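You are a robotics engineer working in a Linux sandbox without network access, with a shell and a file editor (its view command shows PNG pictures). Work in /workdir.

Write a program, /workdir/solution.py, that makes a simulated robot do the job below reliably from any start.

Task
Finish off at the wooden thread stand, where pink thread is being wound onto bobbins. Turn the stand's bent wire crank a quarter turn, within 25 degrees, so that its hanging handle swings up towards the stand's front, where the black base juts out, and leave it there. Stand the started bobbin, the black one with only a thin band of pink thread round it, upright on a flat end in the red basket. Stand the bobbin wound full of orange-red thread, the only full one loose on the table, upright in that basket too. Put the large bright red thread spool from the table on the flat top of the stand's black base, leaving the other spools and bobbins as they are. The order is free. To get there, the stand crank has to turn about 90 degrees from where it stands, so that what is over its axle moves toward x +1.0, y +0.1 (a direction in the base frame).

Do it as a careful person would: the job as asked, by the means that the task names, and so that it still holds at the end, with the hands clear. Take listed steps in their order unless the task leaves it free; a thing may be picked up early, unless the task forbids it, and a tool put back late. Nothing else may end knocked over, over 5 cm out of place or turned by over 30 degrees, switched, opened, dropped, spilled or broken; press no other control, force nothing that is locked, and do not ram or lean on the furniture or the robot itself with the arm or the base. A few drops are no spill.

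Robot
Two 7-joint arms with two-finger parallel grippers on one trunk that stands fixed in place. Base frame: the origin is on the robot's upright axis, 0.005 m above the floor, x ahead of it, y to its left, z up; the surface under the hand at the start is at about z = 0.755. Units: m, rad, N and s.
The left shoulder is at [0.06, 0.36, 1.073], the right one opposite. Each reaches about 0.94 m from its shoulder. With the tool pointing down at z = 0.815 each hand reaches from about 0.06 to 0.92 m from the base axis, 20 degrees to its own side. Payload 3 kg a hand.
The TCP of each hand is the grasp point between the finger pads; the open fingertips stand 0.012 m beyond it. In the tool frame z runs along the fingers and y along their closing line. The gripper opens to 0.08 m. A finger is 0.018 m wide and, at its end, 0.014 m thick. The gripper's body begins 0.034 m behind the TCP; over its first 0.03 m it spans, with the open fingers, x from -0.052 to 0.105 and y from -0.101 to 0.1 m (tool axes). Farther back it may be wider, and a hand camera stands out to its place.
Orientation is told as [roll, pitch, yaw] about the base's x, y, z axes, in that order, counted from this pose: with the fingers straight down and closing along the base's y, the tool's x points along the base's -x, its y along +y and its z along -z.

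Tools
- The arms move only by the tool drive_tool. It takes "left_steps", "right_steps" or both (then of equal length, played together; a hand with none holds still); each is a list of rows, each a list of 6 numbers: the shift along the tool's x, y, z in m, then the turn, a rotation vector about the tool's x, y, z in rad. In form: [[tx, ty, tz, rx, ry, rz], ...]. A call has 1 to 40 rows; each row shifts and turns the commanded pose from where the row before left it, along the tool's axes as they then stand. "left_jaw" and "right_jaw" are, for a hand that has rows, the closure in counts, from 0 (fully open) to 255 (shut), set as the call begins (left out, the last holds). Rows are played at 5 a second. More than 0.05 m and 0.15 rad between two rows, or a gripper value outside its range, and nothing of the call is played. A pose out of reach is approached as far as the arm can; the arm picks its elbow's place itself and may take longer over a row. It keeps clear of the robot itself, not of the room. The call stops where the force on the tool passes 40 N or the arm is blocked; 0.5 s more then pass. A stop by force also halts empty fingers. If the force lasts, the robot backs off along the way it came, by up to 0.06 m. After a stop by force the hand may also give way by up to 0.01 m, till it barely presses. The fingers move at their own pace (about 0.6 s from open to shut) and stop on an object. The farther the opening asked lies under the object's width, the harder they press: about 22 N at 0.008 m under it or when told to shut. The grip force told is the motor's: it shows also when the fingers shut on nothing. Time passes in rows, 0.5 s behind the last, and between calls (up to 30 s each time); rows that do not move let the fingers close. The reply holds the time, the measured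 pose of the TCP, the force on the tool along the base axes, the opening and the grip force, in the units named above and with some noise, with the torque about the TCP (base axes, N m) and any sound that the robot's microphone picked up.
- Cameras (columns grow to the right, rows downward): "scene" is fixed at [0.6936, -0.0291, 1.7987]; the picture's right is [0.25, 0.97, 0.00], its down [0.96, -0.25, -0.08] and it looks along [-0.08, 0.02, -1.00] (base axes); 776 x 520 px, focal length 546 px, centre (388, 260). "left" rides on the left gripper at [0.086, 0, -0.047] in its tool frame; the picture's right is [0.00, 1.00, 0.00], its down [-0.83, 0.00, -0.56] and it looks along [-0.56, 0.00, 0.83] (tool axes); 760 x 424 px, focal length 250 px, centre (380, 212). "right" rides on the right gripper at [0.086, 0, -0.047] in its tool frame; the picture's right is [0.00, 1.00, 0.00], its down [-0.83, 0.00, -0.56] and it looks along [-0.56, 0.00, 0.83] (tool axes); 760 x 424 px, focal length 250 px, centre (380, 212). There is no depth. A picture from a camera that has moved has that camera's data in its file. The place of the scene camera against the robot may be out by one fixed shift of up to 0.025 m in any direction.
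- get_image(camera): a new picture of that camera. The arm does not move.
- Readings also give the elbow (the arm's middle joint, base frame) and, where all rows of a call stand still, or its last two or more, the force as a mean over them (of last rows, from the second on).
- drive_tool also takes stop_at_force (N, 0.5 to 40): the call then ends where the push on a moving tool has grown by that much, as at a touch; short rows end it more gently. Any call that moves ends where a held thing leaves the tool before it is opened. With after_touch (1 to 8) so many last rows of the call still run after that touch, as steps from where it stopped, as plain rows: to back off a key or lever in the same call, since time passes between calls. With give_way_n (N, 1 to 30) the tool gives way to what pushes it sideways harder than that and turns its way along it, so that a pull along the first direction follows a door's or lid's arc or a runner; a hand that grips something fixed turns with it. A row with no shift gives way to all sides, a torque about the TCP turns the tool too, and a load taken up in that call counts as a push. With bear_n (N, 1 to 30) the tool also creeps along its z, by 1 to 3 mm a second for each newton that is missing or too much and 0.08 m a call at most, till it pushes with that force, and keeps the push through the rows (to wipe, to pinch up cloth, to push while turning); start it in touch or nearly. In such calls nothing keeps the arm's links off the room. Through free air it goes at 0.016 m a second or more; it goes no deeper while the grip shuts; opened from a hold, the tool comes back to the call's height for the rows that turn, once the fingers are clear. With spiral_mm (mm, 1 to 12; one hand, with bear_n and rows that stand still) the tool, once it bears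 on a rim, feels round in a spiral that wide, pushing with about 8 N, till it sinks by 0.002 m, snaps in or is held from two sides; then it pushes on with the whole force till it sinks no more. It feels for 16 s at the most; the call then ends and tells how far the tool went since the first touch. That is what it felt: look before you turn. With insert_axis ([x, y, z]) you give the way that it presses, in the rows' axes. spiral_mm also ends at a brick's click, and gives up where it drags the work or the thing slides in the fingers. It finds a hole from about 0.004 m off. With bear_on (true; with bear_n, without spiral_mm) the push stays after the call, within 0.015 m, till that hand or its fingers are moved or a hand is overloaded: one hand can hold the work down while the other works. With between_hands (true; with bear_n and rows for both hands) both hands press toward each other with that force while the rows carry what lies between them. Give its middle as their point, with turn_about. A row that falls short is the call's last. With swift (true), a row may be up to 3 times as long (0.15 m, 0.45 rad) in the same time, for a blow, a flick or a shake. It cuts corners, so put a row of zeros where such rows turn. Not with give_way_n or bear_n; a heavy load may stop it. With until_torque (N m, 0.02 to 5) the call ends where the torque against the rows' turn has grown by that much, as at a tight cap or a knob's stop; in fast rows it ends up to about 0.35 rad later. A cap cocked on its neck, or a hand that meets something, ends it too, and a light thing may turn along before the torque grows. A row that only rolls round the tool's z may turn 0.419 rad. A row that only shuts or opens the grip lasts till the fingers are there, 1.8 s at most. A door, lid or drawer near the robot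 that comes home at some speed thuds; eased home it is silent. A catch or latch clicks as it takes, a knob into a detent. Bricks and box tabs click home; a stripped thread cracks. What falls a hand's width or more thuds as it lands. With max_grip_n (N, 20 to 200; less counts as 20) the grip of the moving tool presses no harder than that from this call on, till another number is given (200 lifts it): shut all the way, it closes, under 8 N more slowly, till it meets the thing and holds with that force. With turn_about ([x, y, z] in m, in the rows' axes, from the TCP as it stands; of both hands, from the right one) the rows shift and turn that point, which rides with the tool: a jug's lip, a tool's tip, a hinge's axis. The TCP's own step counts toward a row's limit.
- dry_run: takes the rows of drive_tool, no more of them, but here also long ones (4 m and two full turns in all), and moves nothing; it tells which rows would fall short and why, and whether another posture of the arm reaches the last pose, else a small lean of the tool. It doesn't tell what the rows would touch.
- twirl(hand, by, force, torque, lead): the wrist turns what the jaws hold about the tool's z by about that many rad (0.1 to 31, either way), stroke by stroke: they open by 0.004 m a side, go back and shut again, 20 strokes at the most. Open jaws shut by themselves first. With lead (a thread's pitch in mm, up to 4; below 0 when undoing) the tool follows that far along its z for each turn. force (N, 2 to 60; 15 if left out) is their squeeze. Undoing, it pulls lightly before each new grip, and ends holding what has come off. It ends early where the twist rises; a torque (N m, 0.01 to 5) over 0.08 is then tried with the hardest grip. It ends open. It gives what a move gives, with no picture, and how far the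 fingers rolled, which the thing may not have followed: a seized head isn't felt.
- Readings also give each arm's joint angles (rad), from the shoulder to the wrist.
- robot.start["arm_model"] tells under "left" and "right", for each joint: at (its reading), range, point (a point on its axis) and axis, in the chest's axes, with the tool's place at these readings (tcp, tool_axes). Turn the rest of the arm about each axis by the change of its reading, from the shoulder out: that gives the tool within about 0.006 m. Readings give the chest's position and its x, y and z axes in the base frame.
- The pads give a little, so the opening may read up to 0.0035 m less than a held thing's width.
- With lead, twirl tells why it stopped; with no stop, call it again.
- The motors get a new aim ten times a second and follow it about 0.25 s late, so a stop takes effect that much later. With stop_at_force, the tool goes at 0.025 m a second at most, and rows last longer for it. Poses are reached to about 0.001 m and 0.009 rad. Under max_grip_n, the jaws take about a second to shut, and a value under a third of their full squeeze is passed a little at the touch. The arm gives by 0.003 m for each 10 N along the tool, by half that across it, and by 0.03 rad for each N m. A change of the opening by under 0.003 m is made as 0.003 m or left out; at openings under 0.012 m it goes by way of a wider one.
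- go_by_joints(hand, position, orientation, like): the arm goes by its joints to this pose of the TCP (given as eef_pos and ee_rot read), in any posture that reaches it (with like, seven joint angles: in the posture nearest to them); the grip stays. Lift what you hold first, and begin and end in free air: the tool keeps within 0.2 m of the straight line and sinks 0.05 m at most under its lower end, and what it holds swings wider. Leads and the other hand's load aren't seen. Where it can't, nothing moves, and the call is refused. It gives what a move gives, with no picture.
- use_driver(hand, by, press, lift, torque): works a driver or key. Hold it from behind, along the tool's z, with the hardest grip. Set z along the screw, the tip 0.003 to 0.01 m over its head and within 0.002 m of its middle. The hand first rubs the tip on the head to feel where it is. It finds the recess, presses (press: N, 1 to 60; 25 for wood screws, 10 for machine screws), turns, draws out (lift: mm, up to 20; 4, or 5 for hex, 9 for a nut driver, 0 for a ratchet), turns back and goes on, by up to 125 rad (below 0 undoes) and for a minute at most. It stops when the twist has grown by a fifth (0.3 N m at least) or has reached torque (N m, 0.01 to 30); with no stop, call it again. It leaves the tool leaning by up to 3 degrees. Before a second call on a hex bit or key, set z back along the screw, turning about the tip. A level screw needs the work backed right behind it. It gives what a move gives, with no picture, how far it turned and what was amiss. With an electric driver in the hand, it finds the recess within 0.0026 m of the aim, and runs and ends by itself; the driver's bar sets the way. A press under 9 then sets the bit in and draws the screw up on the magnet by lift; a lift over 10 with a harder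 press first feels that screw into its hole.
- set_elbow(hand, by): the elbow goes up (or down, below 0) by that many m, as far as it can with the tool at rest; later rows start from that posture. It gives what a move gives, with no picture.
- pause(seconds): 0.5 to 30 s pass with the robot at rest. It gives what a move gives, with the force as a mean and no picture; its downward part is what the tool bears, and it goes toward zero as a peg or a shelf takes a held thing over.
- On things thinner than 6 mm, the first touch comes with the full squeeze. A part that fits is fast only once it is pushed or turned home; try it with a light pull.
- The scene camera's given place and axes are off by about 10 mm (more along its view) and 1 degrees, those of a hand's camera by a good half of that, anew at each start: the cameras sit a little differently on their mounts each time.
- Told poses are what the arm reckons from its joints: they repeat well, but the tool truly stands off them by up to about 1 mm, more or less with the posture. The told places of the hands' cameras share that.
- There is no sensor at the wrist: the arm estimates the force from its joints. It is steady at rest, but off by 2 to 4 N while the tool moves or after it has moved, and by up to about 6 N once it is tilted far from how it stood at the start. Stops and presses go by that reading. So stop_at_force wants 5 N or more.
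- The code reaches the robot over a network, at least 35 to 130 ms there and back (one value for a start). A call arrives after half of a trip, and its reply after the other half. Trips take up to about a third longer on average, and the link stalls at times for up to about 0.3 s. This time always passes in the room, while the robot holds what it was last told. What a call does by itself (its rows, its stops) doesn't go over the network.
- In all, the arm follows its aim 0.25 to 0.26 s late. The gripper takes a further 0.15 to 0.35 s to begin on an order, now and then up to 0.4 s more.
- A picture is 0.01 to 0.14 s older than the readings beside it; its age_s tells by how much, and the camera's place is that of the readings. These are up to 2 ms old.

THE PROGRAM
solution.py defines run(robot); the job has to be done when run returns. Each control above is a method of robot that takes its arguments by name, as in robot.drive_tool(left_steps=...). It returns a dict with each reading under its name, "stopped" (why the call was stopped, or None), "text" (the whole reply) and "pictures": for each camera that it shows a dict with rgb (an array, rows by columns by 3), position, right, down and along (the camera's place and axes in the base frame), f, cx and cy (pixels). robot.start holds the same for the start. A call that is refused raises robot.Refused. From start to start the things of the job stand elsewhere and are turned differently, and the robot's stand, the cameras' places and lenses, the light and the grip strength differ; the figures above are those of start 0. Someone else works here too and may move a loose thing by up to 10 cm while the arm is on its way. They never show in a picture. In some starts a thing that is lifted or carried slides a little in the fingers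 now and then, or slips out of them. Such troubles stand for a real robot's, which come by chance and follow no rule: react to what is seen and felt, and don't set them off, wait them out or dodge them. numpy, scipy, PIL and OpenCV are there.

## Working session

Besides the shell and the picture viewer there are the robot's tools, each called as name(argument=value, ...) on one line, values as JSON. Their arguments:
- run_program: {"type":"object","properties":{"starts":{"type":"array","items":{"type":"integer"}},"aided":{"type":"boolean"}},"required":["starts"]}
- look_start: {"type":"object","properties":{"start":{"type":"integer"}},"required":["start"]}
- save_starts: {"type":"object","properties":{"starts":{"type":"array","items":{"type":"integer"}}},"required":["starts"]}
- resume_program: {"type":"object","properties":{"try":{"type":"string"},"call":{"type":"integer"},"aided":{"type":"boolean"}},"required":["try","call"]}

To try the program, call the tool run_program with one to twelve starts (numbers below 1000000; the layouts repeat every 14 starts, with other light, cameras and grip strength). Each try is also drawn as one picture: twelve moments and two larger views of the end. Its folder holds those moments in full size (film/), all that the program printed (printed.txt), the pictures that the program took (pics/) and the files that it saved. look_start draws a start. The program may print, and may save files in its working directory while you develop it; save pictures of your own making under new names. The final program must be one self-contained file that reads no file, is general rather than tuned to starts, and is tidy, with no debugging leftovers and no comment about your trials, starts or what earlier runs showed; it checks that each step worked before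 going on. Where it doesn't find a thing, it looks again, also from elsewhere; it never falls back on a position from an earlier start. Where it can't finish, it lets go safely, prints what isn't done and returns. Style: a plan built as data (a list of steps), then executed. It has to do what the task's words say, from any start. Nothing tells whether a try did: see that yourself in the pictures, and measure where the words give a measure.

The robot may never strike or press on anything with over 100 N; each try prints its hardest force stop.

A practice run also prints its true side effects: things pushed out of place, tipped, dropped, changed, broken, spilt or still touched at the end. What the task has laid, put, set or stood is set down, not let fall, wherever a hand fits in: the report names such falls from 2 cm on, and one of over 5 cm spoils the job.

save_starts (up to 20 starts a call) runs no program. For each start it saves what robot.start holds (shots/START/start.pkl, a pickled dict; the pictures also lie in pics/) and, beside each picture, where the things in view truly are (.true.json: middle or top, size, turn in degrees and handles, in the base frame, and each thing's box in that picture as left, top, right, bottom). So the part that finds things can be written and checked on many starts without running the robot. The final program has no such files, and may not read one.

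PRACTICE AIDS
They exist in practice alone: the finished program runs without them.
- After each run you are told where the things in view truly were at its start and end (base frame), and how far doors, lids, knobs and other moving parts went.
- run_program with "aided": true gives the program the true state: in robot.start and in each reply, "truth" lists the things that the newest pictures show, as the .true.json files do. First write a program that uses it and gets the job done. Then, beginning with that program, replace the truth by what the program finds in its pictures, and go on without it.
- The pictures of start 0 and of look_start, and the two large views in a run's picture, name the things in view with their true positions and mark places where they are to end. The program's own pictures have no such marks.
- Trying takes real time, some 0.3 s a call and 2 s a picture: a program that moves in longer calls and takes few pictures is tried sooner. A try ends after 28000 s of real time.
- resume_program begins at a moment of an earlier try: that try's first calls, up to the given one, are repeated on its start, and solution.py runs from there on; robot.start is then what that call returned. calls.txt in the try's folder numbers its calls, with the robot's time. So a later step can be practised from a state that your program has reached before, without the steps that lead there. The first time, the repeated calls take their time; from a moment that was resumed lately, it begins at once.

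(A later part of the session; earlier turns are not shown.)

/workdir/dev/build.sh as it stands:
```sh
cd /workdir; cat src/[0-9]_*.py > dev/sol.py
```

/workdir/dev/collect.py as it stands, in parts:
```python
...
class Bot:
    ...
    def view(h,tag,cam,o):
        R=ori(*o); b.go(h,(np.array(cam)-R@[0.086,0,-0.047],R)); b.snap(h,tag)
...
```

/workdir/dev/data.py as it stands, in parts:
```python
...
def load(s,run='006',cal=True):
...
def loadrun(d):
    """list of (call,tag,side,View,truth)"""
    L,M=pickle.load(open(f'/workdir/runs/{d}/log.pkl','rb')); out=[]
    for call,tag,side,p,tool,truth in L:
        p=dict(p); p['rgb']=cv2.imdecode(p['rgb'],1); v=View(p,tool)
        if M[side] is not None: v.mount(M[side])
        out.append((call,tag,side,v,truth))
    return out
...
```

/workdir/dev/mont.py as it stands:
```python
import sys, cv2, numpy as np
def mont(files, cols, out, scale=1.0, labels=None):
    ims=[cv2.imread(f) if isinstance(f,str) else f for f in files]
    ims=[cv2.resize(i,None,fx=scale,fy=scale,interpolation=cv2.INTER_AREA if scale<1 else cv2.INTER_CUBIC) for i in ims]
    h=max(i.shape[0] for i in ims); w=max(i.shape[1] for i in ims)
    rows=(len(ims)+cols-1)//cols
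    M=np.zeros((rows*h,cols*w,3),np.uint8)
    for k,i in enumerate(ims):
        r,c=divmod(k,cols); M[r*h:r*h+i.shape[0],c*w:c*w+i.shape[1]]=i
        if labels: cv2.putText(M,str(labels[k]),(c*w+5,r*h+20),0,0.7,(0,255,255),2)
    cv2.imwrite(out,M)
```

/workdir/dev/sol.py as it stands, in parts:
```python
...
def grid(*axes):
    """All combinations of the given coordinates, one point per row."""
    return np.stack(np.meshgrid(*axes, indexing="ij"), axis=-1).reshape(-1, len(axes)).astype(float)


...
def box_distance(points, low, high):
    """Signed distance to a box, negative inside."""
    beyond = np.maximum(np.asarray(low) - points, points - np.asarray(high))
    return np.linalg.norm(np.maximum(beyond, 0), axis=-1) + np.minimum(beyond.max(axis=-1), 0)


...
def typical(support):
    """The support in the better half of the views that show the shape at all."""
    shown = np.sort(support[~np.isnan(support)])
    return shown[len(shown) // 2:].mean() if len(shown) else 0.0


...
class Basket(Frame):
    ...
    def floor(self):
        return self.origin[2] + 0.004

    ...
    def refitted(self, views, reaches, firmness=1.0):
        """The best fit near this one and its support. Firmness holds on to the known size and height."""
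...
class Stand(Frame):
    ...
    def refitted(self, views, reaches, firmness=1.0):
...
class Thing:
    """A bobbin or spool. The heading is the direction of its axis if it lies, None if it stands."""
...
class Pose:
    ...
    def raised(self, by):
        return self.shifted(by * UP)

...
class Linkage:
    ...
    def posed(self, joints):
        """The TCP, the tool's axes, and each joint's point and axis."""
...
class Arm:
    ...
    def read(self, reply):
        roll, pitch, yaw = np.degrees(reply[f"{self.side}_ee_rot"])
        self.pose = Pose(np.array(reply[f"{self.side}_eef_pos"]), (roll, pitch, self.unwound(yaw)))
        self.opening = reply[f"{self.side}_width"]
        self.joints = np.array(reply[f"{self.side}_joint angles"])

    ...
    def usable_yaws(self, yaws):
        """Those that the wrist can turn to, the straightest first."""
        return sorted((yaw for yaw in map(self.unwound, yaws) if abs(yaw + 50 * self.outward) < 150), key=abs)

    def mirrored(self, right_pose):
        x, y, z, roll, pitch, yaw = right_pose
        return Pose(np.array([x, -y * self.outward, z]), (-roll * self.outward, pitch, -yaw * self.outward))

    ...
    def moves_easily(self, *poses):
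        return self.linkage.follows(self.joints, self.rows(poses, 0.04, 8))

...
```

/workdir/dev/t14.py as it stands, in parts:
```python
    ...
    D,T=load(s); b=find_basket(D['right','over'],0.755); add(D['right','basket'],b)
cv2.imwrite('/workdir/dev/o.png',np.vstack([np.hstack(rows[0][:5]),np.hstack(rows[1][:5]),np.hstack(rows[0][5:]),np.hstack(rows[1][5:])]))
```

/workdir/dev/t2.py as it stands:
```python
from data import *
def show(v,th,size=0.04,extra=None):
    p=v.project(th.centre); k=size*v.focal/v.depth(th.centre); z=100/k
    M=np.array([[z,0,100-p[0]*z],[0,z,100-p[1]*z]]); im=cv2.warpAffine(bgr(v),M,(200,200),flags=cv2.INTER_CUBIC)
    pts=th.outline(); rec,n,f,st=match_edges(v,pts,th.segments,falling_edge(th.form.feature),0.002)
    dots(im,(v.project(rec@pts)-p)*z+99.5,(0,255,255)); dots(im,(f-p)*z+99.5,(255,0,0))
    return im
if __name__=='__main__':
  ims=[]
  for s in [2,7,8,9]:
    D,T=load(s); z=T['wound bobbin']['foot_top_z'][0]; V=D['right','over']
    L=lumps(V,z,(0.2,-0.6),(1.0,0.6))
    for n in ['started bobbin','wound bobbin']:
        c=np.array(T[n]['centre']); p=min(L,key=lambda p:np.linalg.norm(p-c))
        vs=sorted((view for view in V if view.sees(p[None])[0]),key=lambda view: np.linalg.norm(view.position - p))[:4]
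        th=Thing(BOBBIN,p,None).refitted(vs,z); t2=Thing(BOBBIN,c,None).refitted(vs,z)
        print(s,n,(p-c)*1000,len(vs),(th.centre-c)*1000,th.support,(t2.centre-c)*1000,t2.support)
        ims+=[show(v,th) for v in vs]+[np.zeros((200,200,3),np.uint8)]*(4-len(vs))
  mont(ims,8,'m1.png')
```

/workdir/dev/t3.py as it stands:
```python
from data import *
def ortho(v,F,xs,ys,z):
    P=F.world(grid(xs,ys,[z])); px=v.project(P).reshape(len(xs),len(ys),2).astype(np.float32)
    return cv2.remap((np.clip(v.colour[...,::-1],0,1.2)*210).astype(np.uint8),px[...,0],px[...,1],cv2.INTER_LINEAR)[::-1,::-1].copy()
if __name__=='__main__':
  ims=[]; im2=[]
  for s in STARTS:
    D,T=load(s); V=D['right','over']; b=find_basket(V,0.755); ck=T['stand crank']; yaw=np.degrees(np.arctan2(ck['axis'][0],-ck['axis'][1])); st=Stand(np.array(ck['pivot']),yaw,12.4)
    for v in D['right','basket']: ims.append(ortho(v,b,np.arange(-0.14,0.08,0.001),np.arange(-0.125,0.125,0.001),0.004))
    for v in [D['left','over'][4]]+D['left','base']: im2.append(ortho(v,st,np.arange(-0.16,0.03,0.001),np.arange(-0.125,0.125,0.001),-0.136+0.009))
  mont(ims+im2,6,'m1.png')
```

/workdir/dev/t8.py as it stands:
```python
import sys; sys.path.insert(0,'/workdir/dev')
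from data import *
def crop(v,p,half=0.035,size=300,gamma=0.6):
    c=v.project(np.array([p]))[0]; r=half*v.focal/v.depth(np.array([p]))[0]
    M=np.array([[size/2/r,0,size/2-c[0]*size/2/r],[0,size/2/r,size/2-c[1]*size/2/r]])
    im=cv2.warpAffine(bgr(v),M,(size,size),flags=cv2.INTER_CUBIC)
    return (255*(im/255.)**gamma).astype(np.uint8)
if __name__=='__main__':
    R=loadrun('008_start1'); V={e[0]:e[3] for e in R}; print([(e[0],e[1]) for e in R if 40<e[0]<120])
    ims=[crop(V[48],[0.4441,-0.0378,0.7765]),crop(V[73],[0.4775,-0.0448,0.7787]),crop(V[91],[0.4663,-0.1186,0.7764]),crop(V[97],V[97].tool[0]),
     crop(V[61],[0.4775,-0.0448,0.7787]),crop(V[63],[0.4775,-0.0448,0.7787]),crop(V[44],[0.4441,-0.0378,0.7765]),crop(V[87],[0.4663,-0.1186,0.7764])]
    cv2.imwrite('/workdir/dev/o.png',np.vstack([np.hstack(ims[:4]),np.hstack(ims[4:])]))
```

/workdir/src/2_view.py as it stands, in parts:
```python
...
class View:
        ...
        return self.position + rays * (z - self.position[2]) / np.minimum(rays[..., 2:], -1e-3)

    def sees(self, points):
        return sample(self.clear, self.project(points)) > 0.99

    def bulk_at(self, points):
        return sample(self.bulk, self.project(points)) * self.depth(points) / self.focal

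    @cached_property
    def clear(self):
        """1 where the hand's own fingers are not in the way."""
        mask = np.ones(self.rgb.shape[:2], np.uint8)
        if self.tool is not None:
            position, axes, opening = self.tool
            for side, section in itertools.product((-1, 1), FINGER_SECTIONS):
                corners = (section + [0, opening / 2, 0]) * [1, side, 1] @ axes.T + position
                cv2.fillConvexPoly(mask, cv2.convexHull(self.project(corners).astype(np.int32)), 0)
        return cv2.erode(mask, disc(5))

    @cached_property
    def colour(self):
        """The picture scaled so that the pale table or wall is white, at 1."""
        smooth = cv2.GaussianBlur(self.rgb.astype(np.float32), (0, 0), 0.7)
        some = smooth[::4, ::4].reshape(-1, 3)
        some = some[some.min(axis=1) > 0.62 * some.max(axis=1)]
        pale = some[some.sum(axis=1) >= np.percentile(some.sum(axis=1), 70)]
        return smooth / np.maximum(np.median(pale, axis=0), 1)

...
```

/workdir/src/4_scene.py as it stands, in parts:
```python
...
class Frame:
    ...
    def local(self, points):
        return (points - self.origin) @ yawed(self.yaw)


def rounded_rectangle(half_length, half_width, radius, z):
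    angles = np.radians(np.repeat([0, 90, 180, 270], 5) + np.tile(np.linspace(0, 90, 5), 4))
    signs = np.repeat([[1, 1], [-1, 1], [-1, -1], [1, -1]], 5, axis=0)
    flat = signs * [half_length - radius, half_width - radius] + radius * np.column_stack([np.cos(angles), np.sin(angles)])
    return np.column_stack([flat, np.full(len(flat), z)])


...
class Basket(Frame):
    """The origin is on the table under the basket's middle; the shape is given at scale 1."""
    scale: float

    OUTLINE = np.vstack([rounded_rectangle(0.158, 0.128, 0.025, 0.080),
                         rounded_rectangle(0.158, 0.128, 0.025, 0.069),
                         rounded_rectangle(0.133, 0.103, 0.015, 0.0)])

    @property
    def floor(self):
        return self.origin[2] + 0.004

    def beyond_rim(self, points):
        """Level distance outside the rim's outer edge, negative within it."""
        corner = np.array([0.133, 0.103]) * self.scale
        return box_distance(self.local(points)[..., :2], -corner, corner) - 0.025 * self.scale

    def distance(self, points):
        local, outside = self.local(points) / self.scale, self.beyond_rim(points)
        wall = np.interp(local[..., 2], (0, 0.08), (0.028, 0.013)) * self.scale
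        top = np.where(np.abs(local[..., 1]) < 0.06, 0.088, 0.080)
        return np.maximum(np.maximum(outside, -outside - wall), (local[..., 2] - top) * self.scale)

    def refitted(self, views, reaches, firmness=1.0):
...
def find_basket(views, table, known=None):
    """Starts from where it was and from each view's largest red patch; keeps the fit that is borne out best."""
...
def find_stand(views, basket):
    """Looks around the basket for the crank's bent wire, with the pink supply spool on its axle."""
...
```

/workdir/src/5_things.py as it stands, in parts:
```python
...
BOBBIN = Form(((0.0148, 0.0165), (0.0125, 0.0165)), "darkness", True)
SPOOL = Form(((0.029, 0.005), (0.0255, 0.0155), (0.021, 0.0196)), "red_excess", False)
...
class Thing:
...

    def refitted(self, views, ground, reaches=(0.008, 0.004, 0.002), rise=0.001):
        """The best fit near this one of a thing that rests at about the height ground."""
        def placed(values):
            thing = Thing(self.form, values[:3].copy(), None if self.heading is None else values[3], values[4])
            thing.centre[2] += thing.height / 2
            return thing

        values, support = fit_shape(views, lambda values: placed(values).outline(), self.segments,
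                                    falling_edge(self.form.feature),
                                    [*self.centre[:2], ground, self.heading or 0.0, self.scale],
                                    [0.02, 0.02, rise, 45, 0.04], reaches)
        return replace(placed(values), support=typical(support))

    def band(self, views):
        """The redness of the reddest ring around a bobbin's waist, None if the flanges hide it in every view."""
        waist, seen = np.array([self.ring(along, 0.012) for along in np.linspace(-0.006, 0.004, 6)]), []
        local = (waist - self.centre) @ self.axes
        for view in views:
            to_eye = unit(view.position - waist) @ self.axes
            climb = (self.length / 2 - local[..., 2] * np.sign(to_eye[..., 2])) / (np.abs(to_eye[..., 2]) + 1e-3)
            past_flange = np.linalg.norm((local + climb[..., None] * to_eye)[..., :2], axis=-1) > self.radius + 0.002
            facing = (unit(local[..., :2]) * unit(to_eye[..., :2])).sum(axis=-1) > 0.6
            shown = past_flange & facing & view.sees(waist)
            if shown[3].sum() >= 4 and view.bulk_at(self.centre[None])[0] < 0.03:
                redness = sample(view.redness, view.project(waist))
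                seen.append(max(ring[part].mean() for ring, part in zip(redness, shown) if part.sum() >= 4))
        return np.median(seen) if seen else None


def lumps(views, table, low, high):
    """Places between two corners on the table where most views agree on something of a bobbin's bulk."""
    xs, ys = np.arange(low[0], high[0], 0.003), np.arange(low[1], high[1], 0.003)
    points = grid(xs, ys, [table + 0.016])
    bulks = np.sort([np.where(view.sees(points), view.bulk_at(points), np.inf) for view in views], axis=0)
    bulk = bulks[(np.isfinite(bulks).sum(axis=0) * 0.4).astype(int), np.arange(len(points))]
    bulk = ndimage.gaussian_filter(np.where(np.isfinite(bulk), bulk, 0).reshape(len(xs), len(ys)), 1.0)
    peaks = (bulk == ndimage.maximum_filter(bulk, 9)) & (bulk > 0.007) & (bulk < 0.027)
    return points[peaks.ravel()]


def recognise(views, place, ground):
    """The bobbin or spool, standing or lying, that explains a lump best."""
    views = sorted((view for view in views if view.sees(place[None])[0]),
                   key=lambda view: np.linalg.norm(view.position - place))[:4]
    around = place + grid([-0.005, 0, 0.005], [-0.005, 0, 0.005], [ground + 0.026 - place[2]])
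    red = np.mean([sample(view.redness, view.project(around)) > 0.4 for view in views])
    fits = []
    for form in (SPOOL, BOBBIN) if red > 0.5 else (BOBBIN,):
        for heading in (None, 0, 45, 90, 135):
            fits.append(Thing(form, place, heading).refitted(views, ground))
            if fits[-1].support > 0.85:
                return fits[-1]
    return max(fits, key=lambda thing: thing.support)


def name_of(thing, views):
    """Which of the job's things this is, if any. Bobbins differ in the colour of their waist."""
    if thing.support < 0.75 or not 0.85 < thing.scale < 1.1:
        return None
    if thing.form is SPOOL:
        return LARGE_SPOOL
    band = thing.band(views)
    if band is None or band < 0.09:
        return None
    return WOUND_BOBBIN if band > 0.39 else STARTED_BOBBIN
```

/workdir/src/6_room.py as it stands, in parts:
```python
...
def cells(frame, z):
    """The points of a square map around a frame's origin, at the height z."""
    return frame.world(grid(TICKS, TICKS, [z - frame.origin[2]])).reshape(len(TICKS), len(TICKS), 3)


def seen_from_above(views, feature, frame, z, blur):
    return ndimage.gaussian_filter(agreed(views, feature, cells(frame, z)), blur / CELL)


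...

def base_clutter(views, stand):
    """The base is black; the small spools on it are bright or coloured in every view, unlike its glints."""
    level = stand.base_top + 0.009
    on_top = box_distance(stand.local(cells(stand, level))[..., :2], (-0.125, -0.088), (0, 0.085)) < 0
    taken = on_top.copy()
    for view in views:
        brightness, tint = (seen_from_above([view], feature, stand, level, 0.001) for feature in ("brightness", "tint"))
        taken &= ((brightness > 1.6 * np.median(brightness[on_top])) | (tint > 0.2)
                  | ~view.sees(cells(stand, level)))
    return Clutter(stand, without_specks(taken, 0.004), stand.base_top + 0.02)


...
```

```bash
cd /workdir && cp -r src /tmp/src_backup_a && python - <<'E'
def sub(p,a,b,n=1):
    s=open(p).read(); assert s.count(a)>=1,(p,a); open(p,'w').write(s.replace(a,b) if n==0 else s.replace(a,b,n))
sub('src/2_view.py','''    @cached_property
    def darkness(self):''','''    @cached_property
    def paleness(self):
        """High on the table, low on black things and on red ones."""
        return self.colour[..., 1]

    @cached_property
    def darkness(self):''')
sub('src/4_scene.py','''        return np.maximum(np.maximum(outside, -outside - wall), (local[..., 2] - top) * self.scale)
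''','''        sides = np.maximum(np.maximum(outside, -outside - wall), (local[..., 2] - top) * self.scale)
        return np.minimum(sides, box_distance(local, *self.STACK))
''')
sub('src/4_scene.py','''                         rounded_rectangle(0.133, 0.103, 0.015, 0.0)])
''','''                         rounded_rectangle(0.133, 0.103, 0.015, 0.0)])
    # Corners of the part where its bobbins stand two high.
    STACK = ((0.03, 0.03, 0.0), (0.14, 0.11, 0.066))
''')
sub('src/5_things.py','''            if shown[3].sum() >= 4 and view.bulk_at(self.centre[None])[0] < 0.03:''','''            if shown[3].sum() >= 4:''')
sub('src/5_things.py','''def lumps(views, table, low, high):''','''def peaks(values, least):
    return (values == ndimage.maximum_filter(values, 9)) & (values > least)


def lumps(views, table, low, high):''')
sub('src/5_things.py','''    peaks = (bulk == ndimage.maximum_filter(bulk, 9)) & (bulk > 0.007) & (bulk < 0.027)
    return points[peaks.ravel()]
''','''    return points[(peaks(bulk, 0.007) & (bulk < 0.027)).ravel()]
''')
sub('src/5_things.py','''def recognise(views, place, ground):
    """The bobbin or spool, standing or lying, that explains a lump best."""''','''def recognise(views, place, ground, forms=None):
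    """The bobbin or spool, standing or lying, that explains a lump best."""''')
sub('src/5_things.py','''    for form in (SPOOL, BOBBIN) if red > 0.5 else (BOBBIN,):''','''    for form in forms or ((SPOOL, BOBBIN) if red > 0.5 else (BOBBIN,)):''')
sub('src/6_room.py','''def base_clutter(views, stand):''','''def basket_paleness(views, basket):
    return seen_from_above(views, "paleness", basket, basket.floor + 0.016, 0.006)


def added_bobbins(views, basket, first_paleness):
    """The bobbins that have come onto the basket's floor since it was first seen."""
    points = cells(basket, basket.floor + 0.016)
    darker = peaks(first_paleness - basket_paleness(views, basket), 0.08) & (basket.beyond_rim(points) < -0.025)
    things = [recognise(views, place, basket.floor, [BOBBIN]) for place in points[darker]]
    return [thing for thing in things if thing.support > 0.55]


def on_base(points, stand):
    return box_distance(stand.local(points)[..., :2], (-0.125, -0.088), (0, 0.085)) < 0


def spool_on_base(views, stand):
    points = cells(stand, stand.base_top + 0.02)
    red = seen_from_above(views, "red_excess", stand, stand.base_top + 0.02, 0.008) * on_base(points, stand)
    thing = recognise(views, points.reshape(-1, 3)[red.argmax()], stand.base_top, [SPOOL])
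    return thing if name_of(thing, views) else None


def base_clutter(views, stand):''')
sub('src/6_room.py','''    on_top = box_distance(stand.local(cells(stand, level))[..., :2], (-0.125, -0.088), (0, 0.085)) < 0
''','''    on_top = on_base(cells(stand, level), stand)
''')
E
cd dev && cat > t16.py <<'E'
from t8 import *
import itertools
def groups(R,tag,n):
    E=[e for e in R if e[1].endswith(tag)]; return [[e[3] for e in E[i:i+n]] for i in range(0,len(E),n)],[e[0] for e in E[::n]]
def S(t): return None if t is None else f"{t.centre} {t.heading if t.heading is None else round(t.heading)} s{t.scale:.2f} sup{t.support:.2f}"
if __name__=='__main__':
  for run in sys.argv[1:]:
    R=loadrun(run); V=[e[3] for e in R if e[2]=='right'][:8]; b=find_basket(V,0.755); st=find_stand(V,b); first=None
    for A,c in zip(*groups(R,'inspect_basket',3)):
        b=find_basket(A,b.origin[2],b); m=basket_paleness(A,b)
        if first is None: first=m
        P=cells(b,b.floor+0.016); pk=peaks(first-m,0.04)&(b.beyond_rim(P)<-0.025)
        print(run,c,(first-m)[pk].round(2),[(S(t),t.band(A),name_of(t,A)) for t in added_bobbins(A,b,first)])
    for A,c in zip(*groups(R,'inspect_base',2)):
        print(run,c,'base',S(spool_on_base(A,st)))
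E
python t16.py 009_start1 008_start2 008_start3 008_start4 008_start5 008_start6
```

```text
009_start1 36 [] []
009_start1 57 [] []
009_start1 77 [0.35 0.35] [('[ 0.6746 -0.1963  0.781 ] None s1.02 sup0.82', np.float32(0.5519732), 'wound bobbin'), ('[ 0.6761 -0.1966  0.7817] -21 s0.98 sup1.00', np.float32(0.55395955), 'wound bobbin')]
009_start1 152 [0.36 0.36 0.27 0.28] [('[ 0.6743 -0.1932  0.7824] 2 s1.02 sup0.72', np.float32(0.5556771), None), ('[ 0.6761 -0.1964  0.7817] -20 s0.98 sup1.00', np.float32(0.55567807), 'wound bobbin'), ('[ 0.6751 -0.2729  0.7822] 79 s1.00 sup0.74', np.float32(0.121327125), None), ('[ 0.6856 -0.2756  0.7799] None s0.96 sup1.00', None, None)]
009_start1 227 [0.36 0.35 0.27] [('[ 0.6748 -0.1961  0.781 ] None s1.02 sup0.82', np.float32(0.5591692), 'wound bobbin'), ('[ 0.6764 -0.1961  0.7817] -21 s0.98 sup0.98', np.float32(0.5564738), 'wound bobbin'), ('[ 0.6877 -0.2791  0.7817] 41 s0.99 sup0.81', np.float32(0.044617984), None)]
009_start1 158 base None
009_start1 176 base None
009_start1 202 base None
009_start1 235 base [ 0.805  -0.0529  0.8605] 11 s0.98 sup1.00
008_start2 36 [] []
008_start2 76 [0.26 0.25] [('[ 0.6564 -0.1983  0.7849] 79 s0.99 sup0.82', np.float32(0.19729799), 'started bobbin'), ('[ 0.6669 -0.2027  0.7818] 0 s0.81 sup0.77', np.float32(0.021231605), None)]
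008_start2 103 [0.05 0.3  0.26 0.26 0.25] [('[ 0.6537 -0.1616  0.7843] 130 s0.96 sup0.70', np.float32(0.08047444), None), ('[ 0.6579 -0.2005  0.7831] 84 s0.91 sup0.71', np.float32(0.15613897), None), ('[ 0.6611 -0.1571  0.7822] None s0.94 sup0.98', None, None), ('[ 0.6669 -0.2019  0.7816] -2 s0.82 sup0.88', np.float32(0.025305381), None)]
008_start2 158 [0.06 0.06 0.3  0.25 0.26 0.26] [('[ 0.6535 -0.1574  0.7842] 94 s0.98 sup0.77', np.float32(0.13396026), 'started bobbin'), ('[ 0.6582 -0.1976  0.7845] 71 s0.98 sup0.79', np.float32(0.15617493), 'started bobbin'), ('[ 0.6613 -0.1567  0.7819] None s0.95 sup1.00', None, None), ('[ 0.6669 -0.2026  0.7817] 2 s0.83 sup0.88', np.float32(0.016055308), None)]
008_start2 110 base None
008_start2 132 base [0.7606 0.0325 0.8624] 15 s0.99 sup1.00
008_start3 36 [] []
008_start3 76 [0.27 0.3 ] [('[ 0.7137 -0.2463  0.7721] 67 s0.96 sup0.78', np.float32(0.17959191), 'started bobbin'), ('[ 0.7201 -0.2487  0.7695] None s0.92 sup0.97', None, None)]
008_start3 103 [0.28 0.3  0.3 ] [('[ 0.6886 -0.2195  0.7725] 95 s0.97 sup0.79', np.float32(0.11877864), 'started bobbin'), ('[ 0.7165 -0.2462  0.7718] 50 s0.95 sup0.72', np.float32(0.08806786), None), ('[ 0.7194 -0.2484  0.7702] None s0.92 sup0.90', None, None)]
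008_start3 156 [0.06 0.21 0.22 0.25 0.29] [('[ 0.6904 -0.2197  0.7719] 94 s0.97 sup0.75', np.float32(0.0829677), None), ('[ 0.6991 -0.2191  0.769 ] None s0.92 sup1.00', None, None), ('[ 0.7241 -0.2505  0.7685] -9 s0.77 sup0.82', np.float32(0.03229242), None)]
008_start3 109 base None
008_start3 131 base [ 0.8358 -0.021   0.8503] 10 s0.99 sup1.00
008_start3 162 base [ 0.8418 -0.023   0.8505] 9 s0.98 sup0.90
008_start4 36 [] []
008_start4 62 [0.28 0.25] [('[ 0.6942 -0.1841  0.7861] 83 s0.98 sup0.76', np.float32(0.12372996), 'started bobbin'), ('[ 0.7006 -0.1892  0.7841] 0 s0.86 sup0.83', np.float32(0.037835162), None)]
008_start4 89 [0.28 0.29 0.25 0.25] [('[ 0.6922 -0.1451  0.7866] 116 s0.99 sup0.68', np.float32(0.054619737), None), ('[ 0.6952 -0.1837  0.7861] 72 s0.96 sup0.70', np.float32(0.08687349), None), ('[ 0.6975 -0.1428  0.7843] None s0.96 sup1.00', None, None), ('[ 0.7011 -0.1919  0.785 ] 6 s0.90 sup0.78', np.float32(0.04567155), None)]
008_start4 146 [0.28 0.29 0.25 0.25 0.04] [('[ 0.6929 -0.1447  0.7864] 120 s1.00 sup0.81', np.float32(0.058605984), None), ('[ 0.6899 -0.1839  0.7856] 78 s0.96 sup0.60', np.float32(0.22377594), None), ('[ 0.6975 -0.1429  0.784 ] None s0.96 sup1.00', None, None), ('[ 0.7004 -0.189   0.784 ] -5 s0.86 sup0.72', np.float32(0.06591456), None)]
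008_start4 98 base None
008_start4 120 base [0.8078 0.0396 0.8641] 13 s0.97 sup1.00
008_start4 153 base [0.8091 0.0375 0.8643] 13 s0.97 sup1.00
008_start5 36 [] []
008_start5 62 [0.26 0.27] [('[ 0.6605 -0.2297  0.7723] 70 s1.00 sup0.73', np.float32(0.20910183), None), ('[ 0.668  -0.233   0.7687] None s0.91 sup0.98', None, None)]
008_start5 103 [0.05 0.25 0.29 0.26] [('[ 0.6359 -0.2121  0.7719] 120 s1.00 sup0.66', np.float32(0.102191836), None), ('[ 0.6647 -0.2297  0.771 ] 49 s0.96 sup0.73', np.float32(0.12521213), None), ('[ 0.6682 -0.2332  0.7684] None s0.91 sup0.95', None, None)]
008_start5 176 [0.24 0.05 0.28 0.26] [('[ 0.6292 -0.2084  0.7716] 97 s0.99 sup0.64', np.float32(0.21020688), None), ('[ 0.6652 -0.2304  0.7709] 50 s0.95 sup0.73', np.float32(0.10826457), None), ('[ 0.6685 -0.2332  0.7684] None s0.91 sup0.96', None, None)]
008_start5 110 base None
008_start5 128 base None
008_start5 150 base [ 0.7846 -0.0112  0.8575] None s0.96 sup0.89
008_start5 183 base [ 0.7839 -0.0131  0.8575] None s0.97 sup1.00
008_start6 36 [] []
008_start6 57 [] []
008_start6 97 [0.04 0.04 0.27 0.28] [('[ 0.7114 -0.2253  0.7734] 82 s0.99 sup0.64', np.float32(0.19961256), None), ('[ 0.7232 -0.2279  0.7702] -16 s0.80 sup0.84', np.float32(0.013926423), None)]
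008_start6 124 [0.32 0.27 0.26 0.28] [('[ 0.7112 -0.1874  0.7732] 126 s0.97 sup0.72', np.float32(0.06950283), None), ('[ 0.7114 -0.2249  0.7735] 79 s1.00 sup0.72', np.float32(0.19170453), None), ('[ 0.72   -0.1826  0.7707] None s0.94 sup0.99', None, None), ('[ 0.7193 -0.2267  0.7707] None s0.95 sup0.96', None, None)]
008_start6 168 [0.32 0.27 0.26 0.28 0.04] [('[ 0.7077 -0.1834  0.7726] 88 s0.96 sup0.63', np.float32(0.15112844), None), ('[ 0.7149 -0.2266  0.7726] 87 s0.96 sup0.72', np.float32(0.115570515), None), ('[ 0.7201 -0.1826  0.7704] None s0.94 sup0.97', None, None), ('[ 0.7235 -0.2281  0.7699] -13 s0.80 sup0.85', np.float32(0.028493341), None)]
008_start6 134 base None
008_start6 176 base None
008_start6 198 base None
```

```bash
cd /workdir/dev && grep -v "   name" ../runs/008_start6/trace.txt | grep -E "spool|inspect_base|T\(S" | cut -c1-200 | tail -14; cat > t17.py <<'E'
from t16 import *
from t3 import ortho
R=loadrun('008_start6'); V=[e[3] for e in R if e[2]=='right'][:8]; b=find_basket(V,0.755); st=find_stand(V,b)
G,C=groups(R,'inspect_base',2); A=G[-1]
points = cells(st, st.base_top + 0.02)
red = seen_from_above(A, "red_excess", st, st.base_top + 0.02, 0.008) * on_base(points, st)
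p=points.reshape(-1, 3)[red.argmax()]; print(p,st.local(p),red.max())
for h in (None,0,45,90,135): print(S(Thing(SPOOL,p,h).refitted(A,st.base_top)),S(Thing(SPOOL,p,h).refitted(A,st.base_top,(0.02,0.008,0.004,0.002))))
ims=[crop(v,p,0.12,450,0.8) for v in A]
G,C=groups(R,'inspect_basket',3); b=find_basket(G[0],b.origin[2],b); m0=basket_paleness(G[0],b);  m1=basket_paleness(G[-1],b)
ims.append(cv2.resize(np.repeat((np.clip(m1/m0,0,1)*255).astype(np.uint8)[::-1,::-1,None],3,2),(450,450)))
cv2.imwrite('/workdir/dev/o.png',np.hstack(ims))
E
python t17.py
```

```text
#136 t193 inspect_base -> (left,[2]) 
#140 t198 sight [2] [0.5351 0.151  0.772 ] 0.2000 -> {large spool:T(S,[0.5342 0.1495 0.7728],-6,s0.972,sup1.00)} 
#140 t198 locate large spool left -> (T(S,[0.5342 0.1495 0.7728],-6,s0.972,sup1.00),.) 
#141 t198 best_grasp left T(S,[0.5342 0.1495 0.7728],-6,s0.972,sup1.00) ((0,-20,-5.7199),(0,-20,-185.7199)) -> P([0.5342 0.1495 0.7748],[  0.  -20.   -5.7]) 
While trying to put the large spool on the stand's base: the left arm was held up.
While trying to put the large spool on the stand's base: the right arm was held up.
#178 t256 inspect_base -> (left,[2]) 
#182 t262 sight [2] [0.5342 0.1495 0.7728] 0.2000 -> {large spool:T(S,[0.5344 0.1493 0.7725],-5,s0.972,sup1.00)} 
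#182 t262 locate large spool left -> (T(S,[0.5344 0.1493 0.7725],-5,s0.972,sup1.00),.) 
#183 t262 best_grasp left T(S,[0.5344 0.1493 0.7725],-5,s0.972,sup1.00) ((0,-20,-5.4204),(0,-20,-185.4204)) -> P([0.5344 0.1493 0.7745],[  0.  -20.   -5.4]) 
#186 t266   fit /pick T(S,[0.5337 0.1495 0.7726],-5,s0.977,sup0.98)
#189 t271 pick left large spool T(S,[0.5344 0.1493 0.7725],-5,s0.972,sup1.00) P([0.5344 0.1493 0.7745],[  0.  -20.   -5.4]) -> None 
#200 t288 inspect_base -> (left,[2]) 
#200 t288   fit  T(S,[ 0.8357 -0.0188  0.8517],-21,s0.988,sup1.00)
[ 0.851  -0.0265  0.852 ] [-0.08  -0.046 -0.116] 0.763616625701746
[ 0.8464 -0.0231  0.8602] None s0.97 sup0.40 [ 0.8335 -0.0193  0.8571] None s0.90 sup0.73
[ 0.8421 -0.0231  0.8496] -8 s0.89 sup0.67 [ 0.8358 -0.0188  0.8518] -21 s0.99 sup1.00
[ 0.8446 -0.0302  0.85  ] 46 s0.93 sup0.53 [ 0.8462 -0.0302  0.8499] 64 s0.92 sup0.40
[ 0.8481 -0.0316  0.8504] 87 s0.94 sup0.50 [ 0.8508 -0.017   0.8495] 78 s0.91 sup0.40
[ 0.8477 -0.0235  0.8521] 158 s1.01 sup0.56 [ 0.8358 -0.0188  0.8518] 159 s0.99 sup1.00
```

View /workdir/dev/o.png

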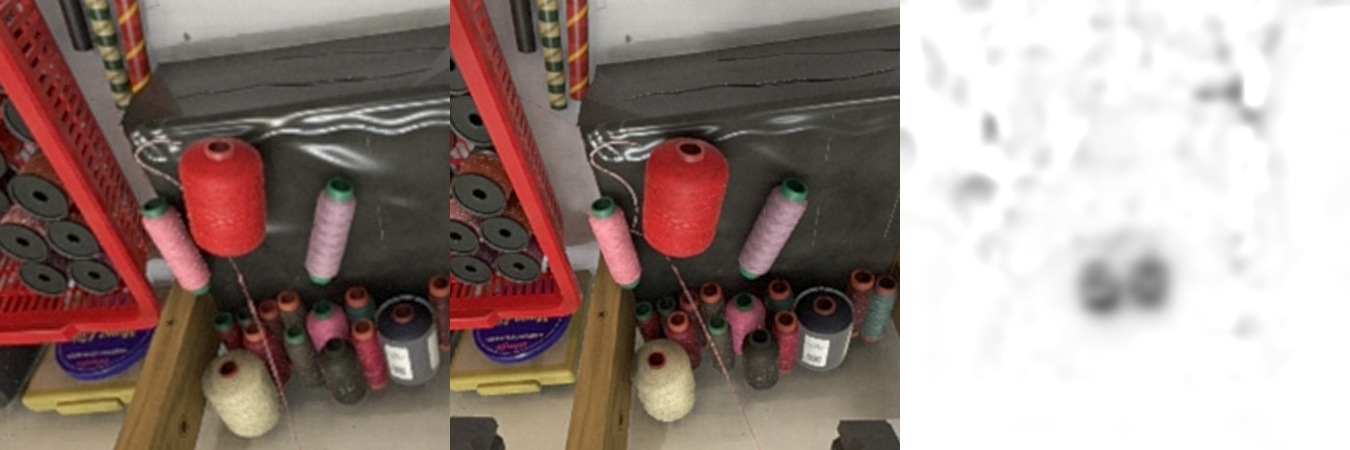

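```bash
cd /workdir && cat > dev/sub.py <<'E'
def sub(p,a,b,n=1):
    p='/workdir/src/'+p; s=open(p).read(); assert s.count(a)>=1,(p,a); open(p,'w').write(s.replace(a,b) if n==0 else s.replace(a,b,n))
def between(p,a,b,new):
    p='/workdir/src/'+p; s=open(p).read(); i=s.index(a); j=s.index(b,i); open(p,'w').write(s[:i]+new+s[j:])
E
cd dev && python - <<'E'
from sub import *
between('6_room.py','def basket_paleness','def on_base','''def basket_shading(views, basket):
    """Two maps, of which one or the other rises where a bobbin comes onto the floor."""
    paleness, darkness = (seen_from_above(views, feature, basket, basket.floor + 0.018, 0.008)
                          for feature in ("paleness", "darkness"))
    return np.array([-paleness, darkness])


def added_bobbins(views, basket, first_shading):
    """The bobbins that have come onto the basket's floor since it was first seen."""
    points = cells(basket, basket.floor + 0.018)
    change = (basket_shading(views, basket) - first_shading).max(axis=0) * (basket.beyond_rim(points) < -0.025)
    things = [recognise(views, place, basket.floor, [BOBBIN]) for place in points[peaks(change, 0.1)]]
    return [thing for thing in things if thing.support > 0.55]


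''')
sub('6_room.py','stand.base_top + 0.02, 0.008)','stand.base_top + 0.02, 0.014)')
sub('5_things.py','reaches=(0.008, 0.004, 0.002), rise','reaches=(0.012, 0.008, 0.004, 0.002), rise')
E
sed -i 's/basket_paleness/basket_shading/; s/pk=peaks(first-m,0.04)/ch=(m-first).max(axis=0); pk=peaks(ch,0.05)/; s/(first-m)\[pk\]/ch[pk]/' t16.py; python t16.py 009_start1 008_start2 008_start3 008_start4 008_start5 008_start6 | sed 's/np.float32//g'
```

```text
009_start1 36 [] []
009_start1 57 [] []
009_start1 77 [0.34] [('[ 0.6761 -0.1965  0.7818] -21 s0.98 sup1.00', (0.55393785), 'wound bobbin')]
009_start1 152 [0.34 0.48] [('[ 0.6762 -0.1962  0.7818] -20 s0.98 sup1.00', (0.555615), 'wound bobbin'), ('[ 0.6854 -0.2756  0.7801] None s0.97 sup1.00', None, None)]
009_start1 227 [0.34 0.47] [('[ 0.6763 -0.1963  0.7818] -21 s0.98 sup0.99', (0.5564036), 'wound bobbin'), ('[ 0.6856 -0.2757  0.7797] None s0.97 sup1.00', None, None)]
009_start1 158 base None
009_start1 176 base None
009_start1 202 base [ 0.804  -0.0502  0.8597] 11 s0.99 sup1.00
009_start1 235 base [ 0.8046 -0.053   0.8604] 11 s0.99 sup1.00
008_start2 36 [] []
008_start2 76 [0.41] [('[ 0.6614 -0.199   0.7844] 51 s0.96 sup0.81', (0.03416141), None)]
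008_start2 103 [0.43 0.41] [('[ 0.661  -0.1571  0.7822] None s0.95 sup0.99', None, None), ('[ 0.6666 -0.2001  0.7817] -14 s0.82 sup0.80', (0.030549701), None)]
008_start2 158 [0.08 0.43 0.41] [('[ 0.6612 -0.1568  0.7819] None s0.95 sup1.00', None, None), ('[ 0.667  -0.2018  0.7814] 1 s0.81 sup0.85', (0.015832815), None)]
008_start2 110 base None
008_start2 132 base [0.7604 0.0325 0.8625] 15 s0.99 sup0.98
008_start3 36 [] []
008_start3 76 [0.42] [('[ 0.7243 -0.2505  0.7688] -7 s0.78 sup0.79', (0.00030368418), None)]
008_start3 103 [0.38 0.43] [('[ 0.6989 -0.2186  0.7703] None s0.92 sup0.99', None, None), ('[ 0.7192 -0.2483  0.7703] None s0.93 sup0.90', None, None)]
008_start3 156 [0.07 0.36 0.41] [('[ 0.6991 -0.219   0.7691] None s0.92 sup1.00', None, None), ('[ 0.7243 -0.2496  0.7686] -15 s0.77 sup0.92', (0.028712733), None)]
008_start3 109 base None
008_start3 131 base [ 0.8356 -0.021   0.8501] 10 s0.99 sup1.00
008_start3 162 base [ 0.8281 -0.0257  0.8599] None s0.99 sup0.91
008_start4 36 [] []
008_start4 62 [0.38] [('[ 0.6938 -0.1841  0.7861] 83 s0.98 sup0.80', (0.12630168), 'started bobbin')]
008_start4 89 [0.38 0.39] [('[ 0.6975 -0.1428  0.7843] None s0.96 sup1.00', None, None), ('[ 0.7005 -0.1864  0.7836] -10 s0.84 sup0.84', (0.06293668), None)]
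008_start4 146 [0.39 0.39] [('[ 0.6974 -0.1428  0.7841] None s0.96 sup1.00', None, None), ('[ 0.7006 -0.1855  0.7835] -14 s0.84 sup0.76', (0.05938553), None)]
008_start4 98 base None
008_start4 120 base [0.8064 0.0398 0.8645] 12 s0.99 sup1.00
008_start4 153 base [0.8079 0.0376 0.8646] 12 s0.99 sup1.00
008_start5 36 [] []
008_start5 62 [0.47] [('[ 0.668  -0.233   0.7689] None s0.91 sup0.98', None, None)]
008_start5 103 [0.07 0.41 0.47] [('[ 0.6444 -0.207   0.7682] None s0.92 sup0.97', None, None), ('[ 0.6683 -0.2331  0.7684] None s0.92 sup0.97', None, None)]
008_start5 176 [0.07 0.41 0.47 0.05] [('[ 0.6445 -0.2073  0.7682] None s0.91 sup1.00', None, None), ('[ 0.6684 -0.2331  0.7684] None s0.92 sup0.97', None, None)]
008_start5 110 base None
008_start5 128 base None
008_start5 150 base [ 0.7811 -0.0099  0.8581] None s0.99 sup1.00
008_start5 183 base [ 0.782  -0.0121  0.8581] None s0.99 sup1.00
008_start6 36 [] []
008_start6 57 [] []
008_start6 97 [0.43 0.07] [('[ 0.723  -0.2282  0.7702] -13 s0.80 sup0.81', (0.02160542), None)]
008_start6 124 [0.43 0.42 0.05] [('[ 0.72   -0.1826  0.7707] None s0.95 sup0.99', None, None), ('[ 0.7193 -0.2267  0.7707] None s0.95 sup0.97', None, None)]
008_start6 168 [0.43 0.43] [('[ 0.7199 -0.1826  0.7706] None s0.95 sup1.00', None, None), ('[ 0.7233 -0.2281  0.77  ] -14 s0.81 sup0.82', (0.026208617), None)]
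008_start6 134 base None
008_start6 176 base None
008_start6 198 base [ 0.8357 -0.0188  0.8518] -21 s0.99 sup1.00
```

```bash
cd /workdir/dev && cat > t17.py <<'E'
from t16 import *
from t2 import show
ims=[]
for run,k in (('008_start2',1),('008_start3',1),('008_start4',1)):
    R=loadrun(run); V=[e[3] for e in R if e[2]=='right'][:8]; b=find_basket(V,0.755)
    G,C=groups(R,'inspect_basket',3); b=find_basket(G[0],b.origin[2],b); m0=basket_shading(G[0],b); A=G[k]; m1=basket_shading(A,b)
    P=cells(b,b.floor+0.018); ch=(m1-m0).max(axis=0); p=P[peaks(ch,0.2)][0]; print(p)
    for r in ((0.008,0.004,0.002),(0.012,0.008,0.004,0.002),(0.012,0.012,0.008,0.008,0.004,0.002)):
        t=Thing(BOBBIN,p,None).refitted(A,b.floor,r); print('  ',S(t))
    t=Thing(BOBBIN,p,None).refitted(A,b.floor); t2=recognise(A,p,b.floor,[BOBBIN])
    ims.append(np.hstack([show(v,t,0.035) for v in A]+[show(v,t2,0.035) for v in A]))
cv2.imwrite('/workdir/dev/o.png',np.vstack(ims))
E
python t17.py
```

```text
[ 0.6656 -0.2006  0.7868]
   [ 0.6623 -0.1994  0.7826] None s0.96 sup0.96
   [ 0.664  -0.2001  0.782 ] None s0.91 sup0.66
   [ 0.6649 -0.2004  0.7818] None s0.88 sup0.64
[ 0.723  -0.2505  0.7743]
   [ 0.7197 -0.2486  0.7698] None s0.93 sup0.94
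   [ 0.7213 -0.249   0.769 ] None s0.89 sup0.57
   [ 0.7211 -0.2491  0.769 ] None s0.89 sup0.59
[ 0.7013 -0.187   0.7883]
   [ 0.6978 -0.1851  0.7839] None s0.94 sup0.70
   [ 0.698  -0.1853  0.784 ] None s0.94 sup0.66
   [ 0.6981 -0.1853  0.784 ] None s0.93 sup0.66
```

View /workdir/dev/o.png

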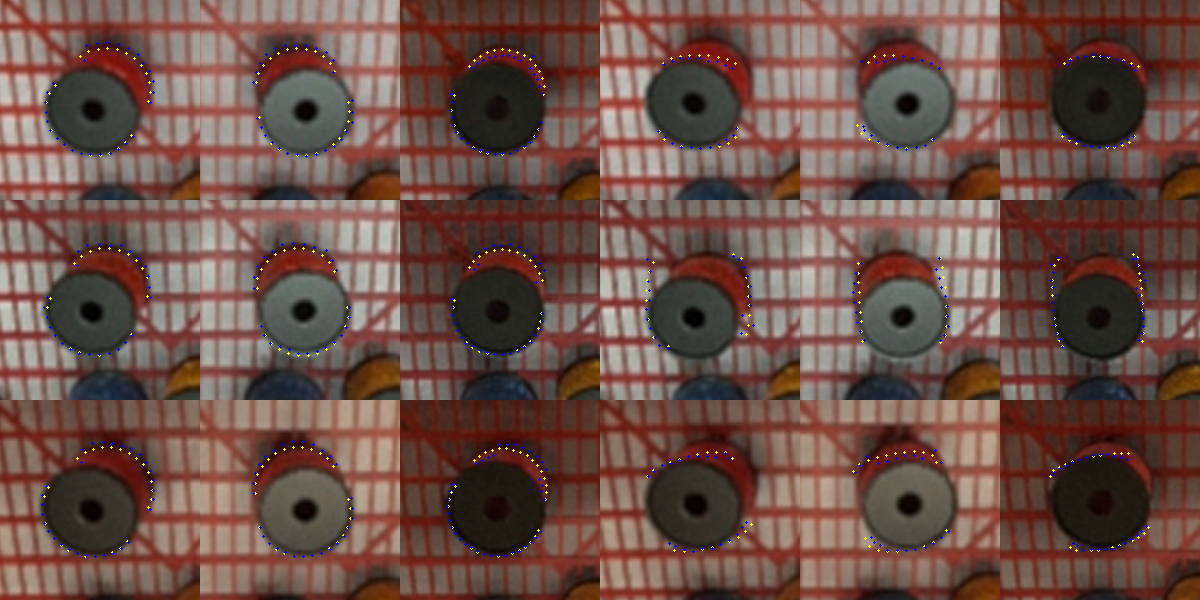

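```bash
cd /workdir/dev && python - <<'E'
from sub import *
sub('5_things.py','reaches=(0.012, 0.008, 0.004, 0.002), rise','reaches=(0.008, 0.004, 0.002), rise')
sub('5_things.py','''        return replace(placed(values), support=typical(support))
''','''        return replace(placed(values), support=typical(support) if 0.86 < values[4] < 1.08 else 0.0)
''')
sub('5_things.py','''    if thing.support < 0.75 or not 0.85 < thing.scale < 1.1:''','''    if thing.support < 0.75:''')
sub('5_things.py','''def name_of(thing, views):''','''def recognise_around(views, place, ground, form, spacing):
    """The same from several starting points, for use among other things' edges."""
    shifts = spacing * grid((0, -1, 1), (0, -1, 1), [0])
    return max((recognise(views, place + shift, ground, [form]) for shift in shifts), key=lambda thing: thing.support)


def name_of(thing, views):''')
sub('6_room.py','''recognise(views, place, basket.floor, [BOBBIN]) for place in points[peaks(change, 0.1)]''','''recognise_around(views, place, basket.floor, BOBBIN, 0.004) for place in points[peaks(change, 0.17)]''')
sub('6_room.py','''recognise(views, points.reshape(-1, 3)[red.argmax()], stand.base_top, [SPOOL])''','''recognise_around(views, points.reshape(-1, 3)[red.argmax()], stand.base_top, SPOOL, 0.01)''')
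E
time python t16.py 009_start1 008_start2 008_start3 008_start4 008_start5 008_start6 | sed 's/np.float32//g' | grep -v -E "\[\] \[\]"
```

```text
009_start1 77 [0.34] [('[ 0.6762 -0.1963  0.7818] -21 s0.98 sup1.00', (0.5537734), 'wound bobbin')]
009_start1 152 [0.34 0.48] [('[ 0.6763 -0.1962  0.7819] -21 s0.98 sup1.00', (0.5554145), 'wound bobbin'), ('[ 0.6854 -0.2756  0.78  ] None s0.97 sup1.00', None, None)]
009_start1 227 [0.34 0.47] [('[ 0.6764 -0.1962  0.7816] -21 s0.98 sup1.00', (0.55641127), 'wound bobbin'), ('[ 0.6856 -0.2757  0.7797] None s0.97 sup1.00', None, None)]
009_start1 158 base None
009_start1 176 base None
009_start1 202 base [ 0.8043 -0.0506  0.8596] 10 s0.99 sup1.00
009_start1 235 base [ 0.8045 -0.0528  0.8607] 10 s0.99 sup1.00
008_start2 76 [0.41] [('[ 0.6624 -0.1995  0.7824] None s0.96 sup0.96', None, None)]
008_start2 103 [0.43 0.41] [('[ 0.661  -0.1571  0.7822] None s0.95 sup1.00', None, None), ('[ 0.6625 -0.1997  0.7822] None s0.96 sup0.94', None, None)]
008_start2 158 [0.08 0.43 0.41] [('[ 0.6613 -0.1568  0.7818] None s0.95 sup1.00', None, None), ('[ 0.6628 -0.1995  0.7819] None s0.96 sup0.93', None, None)]
008_start2 110 base None
008_start2 132 base [0.7604 0.0325 0.8624] 15 s0.99 sup1.00
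008_start3 76 [0.42] [('[ 0.7197 -0.2486  0.7698] None s0.93 sup0.97', None, None)]
008_start3 103 [0.38 0.43] [('[ 0.6989 -0.2186  0.7702] None s0.91 sup0.99', None, None), ('[ 0.7192 -0.2484  0.7702] None s0.93 sup0.91', None, None)]
008_start3 156 [0.07 0.36 0.41] [('[ 0.6991 -0.2191  0.769 ] None s0.92 sup1.00', None, None), ('[ 0.7198 -0.2487  0.7693] None s0.92 sup0.92', None, None)]
008_start3 109 base None
008_start3 131 base [ 0.8356 -0.021   0.8502] 9 s0.99 sup1.00
008_start3 162 base [ 0.8367 -0.0246  0.8501] 9 s0.99 sup1.00
008_start4 62 [0.38] [('[ 0.6967 -0.1847  0.7843] None s0.98 sup0.92', None, None)]
008_start4 89 [0.38 0.39] [('[ 0.6975 -0.1428  0.7843] None s0.96 sup1.00', None, None), ('[ 0.6969 -0.1845  0.7842] None s0.98 sup0.91', None, None)]
008_start4 146 [0.39 0.39] [('[ 0.6974 -0.1429  0.784 ] None s0.96 sup1.00', None, None), ('[ 0.6968 -0.1845  0.784 ] None s0.98 sup0.94', None, None)]
008_start4 98 base None
008_start4 120 base [0.8065 0.0398 0.8645] 12 s0.99 sup1.00
008_start4 153 base [0.8079 0.0375 0.8646] 12 s0.99 sup1.00
008_start5 62 [0.47] [('[ 0.668  -0.233   0.7689] None s0.91 sup0.98', None, None)]
008_start5 103 [0.07 0.41 0.47] [('[ 0.6444 -0.207   0.7683] None s0.92 sup1.00', None, None), ('[ 0.6682 -0.233   0.7684] None s0.91 sup0.98', None, None)]
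008_start5 176 [0.07 0.41 0.47 0.05] [('[ 0.6446 -0.2074  0.7679] None s0.91 sup1.00', None, None), ('[ 0.6684 -0.2331  0.7684] None s0.92 sup0.97', None, None)]
008_start5 110 base None
008_start5 128 base None
008_start5 150 base [ 0.7822 -0.0096  0.8578] None s0.97 sup1.00
008_start5 183 base [ 0.7836 -0.0122  0.8576] None s0.97 sup1.00
008_start6 97 [0.43 0.07] [('[ 0.7189 -0.2266  0.7709] None s0.96 sup0.97', None, None)]
008_start6 124 [0.43 0.42 0.05] [('[ 0.7201 -0.1826  0.7707] None s0.95 sup1.00', None, None), ('[ 0.7191 -0.2266  0.7709] None s0.96 sup0.98', None, None)]
008_start6 168 [0.43 0.43] [('[ 0.7202 -0.1826  0.7704] None s0.94 sup0.98', None, None), ('[ 0.7192 -0.2266  0.7706] None s0.95 sup1.00', None, None)]
008_start6 134 base None
008_start6 176 base None
008_start6 198 base [ 0.8365 -0.0198  0.8514] -17 s0.98 sup1.00
real	1m33.861s
user	1m22.884s
sys	0m0.608s
```

```bash
cd /workdir/dev && ls ../shots | head -30 && cat > t18.py <<'E'
from data import *
class Rb: pass
rb=Rb(); rb.start=pickle.load(open(sorted(glob.glob('/workdir/shots/*/start.pkl'))[0],'rb'))
table=0.76
def neutral(side):
    a=Arm(rb,side); a.pose=a.mirrored(Arm.NEUTRAL_POSE); a.joints=np.array(Arm.NEUTRAL_JOINTS)
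    if side=='left':
        a.joints=np.array(Arm.NEUTRAL_JOINTS)
    return a
for side in ('left','right'):
    a=neutral(side); print(side,a.linkage.posed(a.joints)[0])
    for x,y in ((0.42,-0.1),(0.42,0.1),(0.48,0),(0.55,-0.1),(0.55,0.1),(0.45,-0.2),(0.45,0.2),(0.65,0)):
        row=''
        for h in range(-180,180,15):
            ys=a.usable_yaws([h])
            if not ys: row+=' '; continue
            p=Pose(np.array([x,y,table+0.018]),(0,50,ys[0]))
            row+='#' if a.moves_easily(p.raised(0.13),p) else '.'
        print(x,y,'|'+row+'|')
E
python t18.py
```

```text
0
1
10
1003
1004
11
12
13
14
15
16
17
2
28
29
3
30
31
4
5
50005
6
7
777777
8
9
left [0.6015 0.1806 0.0074]
0.42 -0.1 |###################    #|
0.42 0.1 |###################    #|
0.48 0 |###################    #|
0.55 -0.1 |#######......######    #|
0.55 0.1 |###################    #|
0.45 -0.2 |######......#######    #|
0.45 0.2 |###################    .|
0.65 0 |########......#####    #|
right [ 0.6015 -0.1805  0.0074]
0.42 -0.1 |##    ##################|
0.42 0.1 |##    ##################|
0.48 0 |##    ##################|
0.55 -0.1 |##    ##################|
0.55 0.1 |##    ######......######|
0.45 -0.2 |#.    ##################|
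0.45 0.2 |##    #######......#####|
0.65 0 |##    #####.......######|
```

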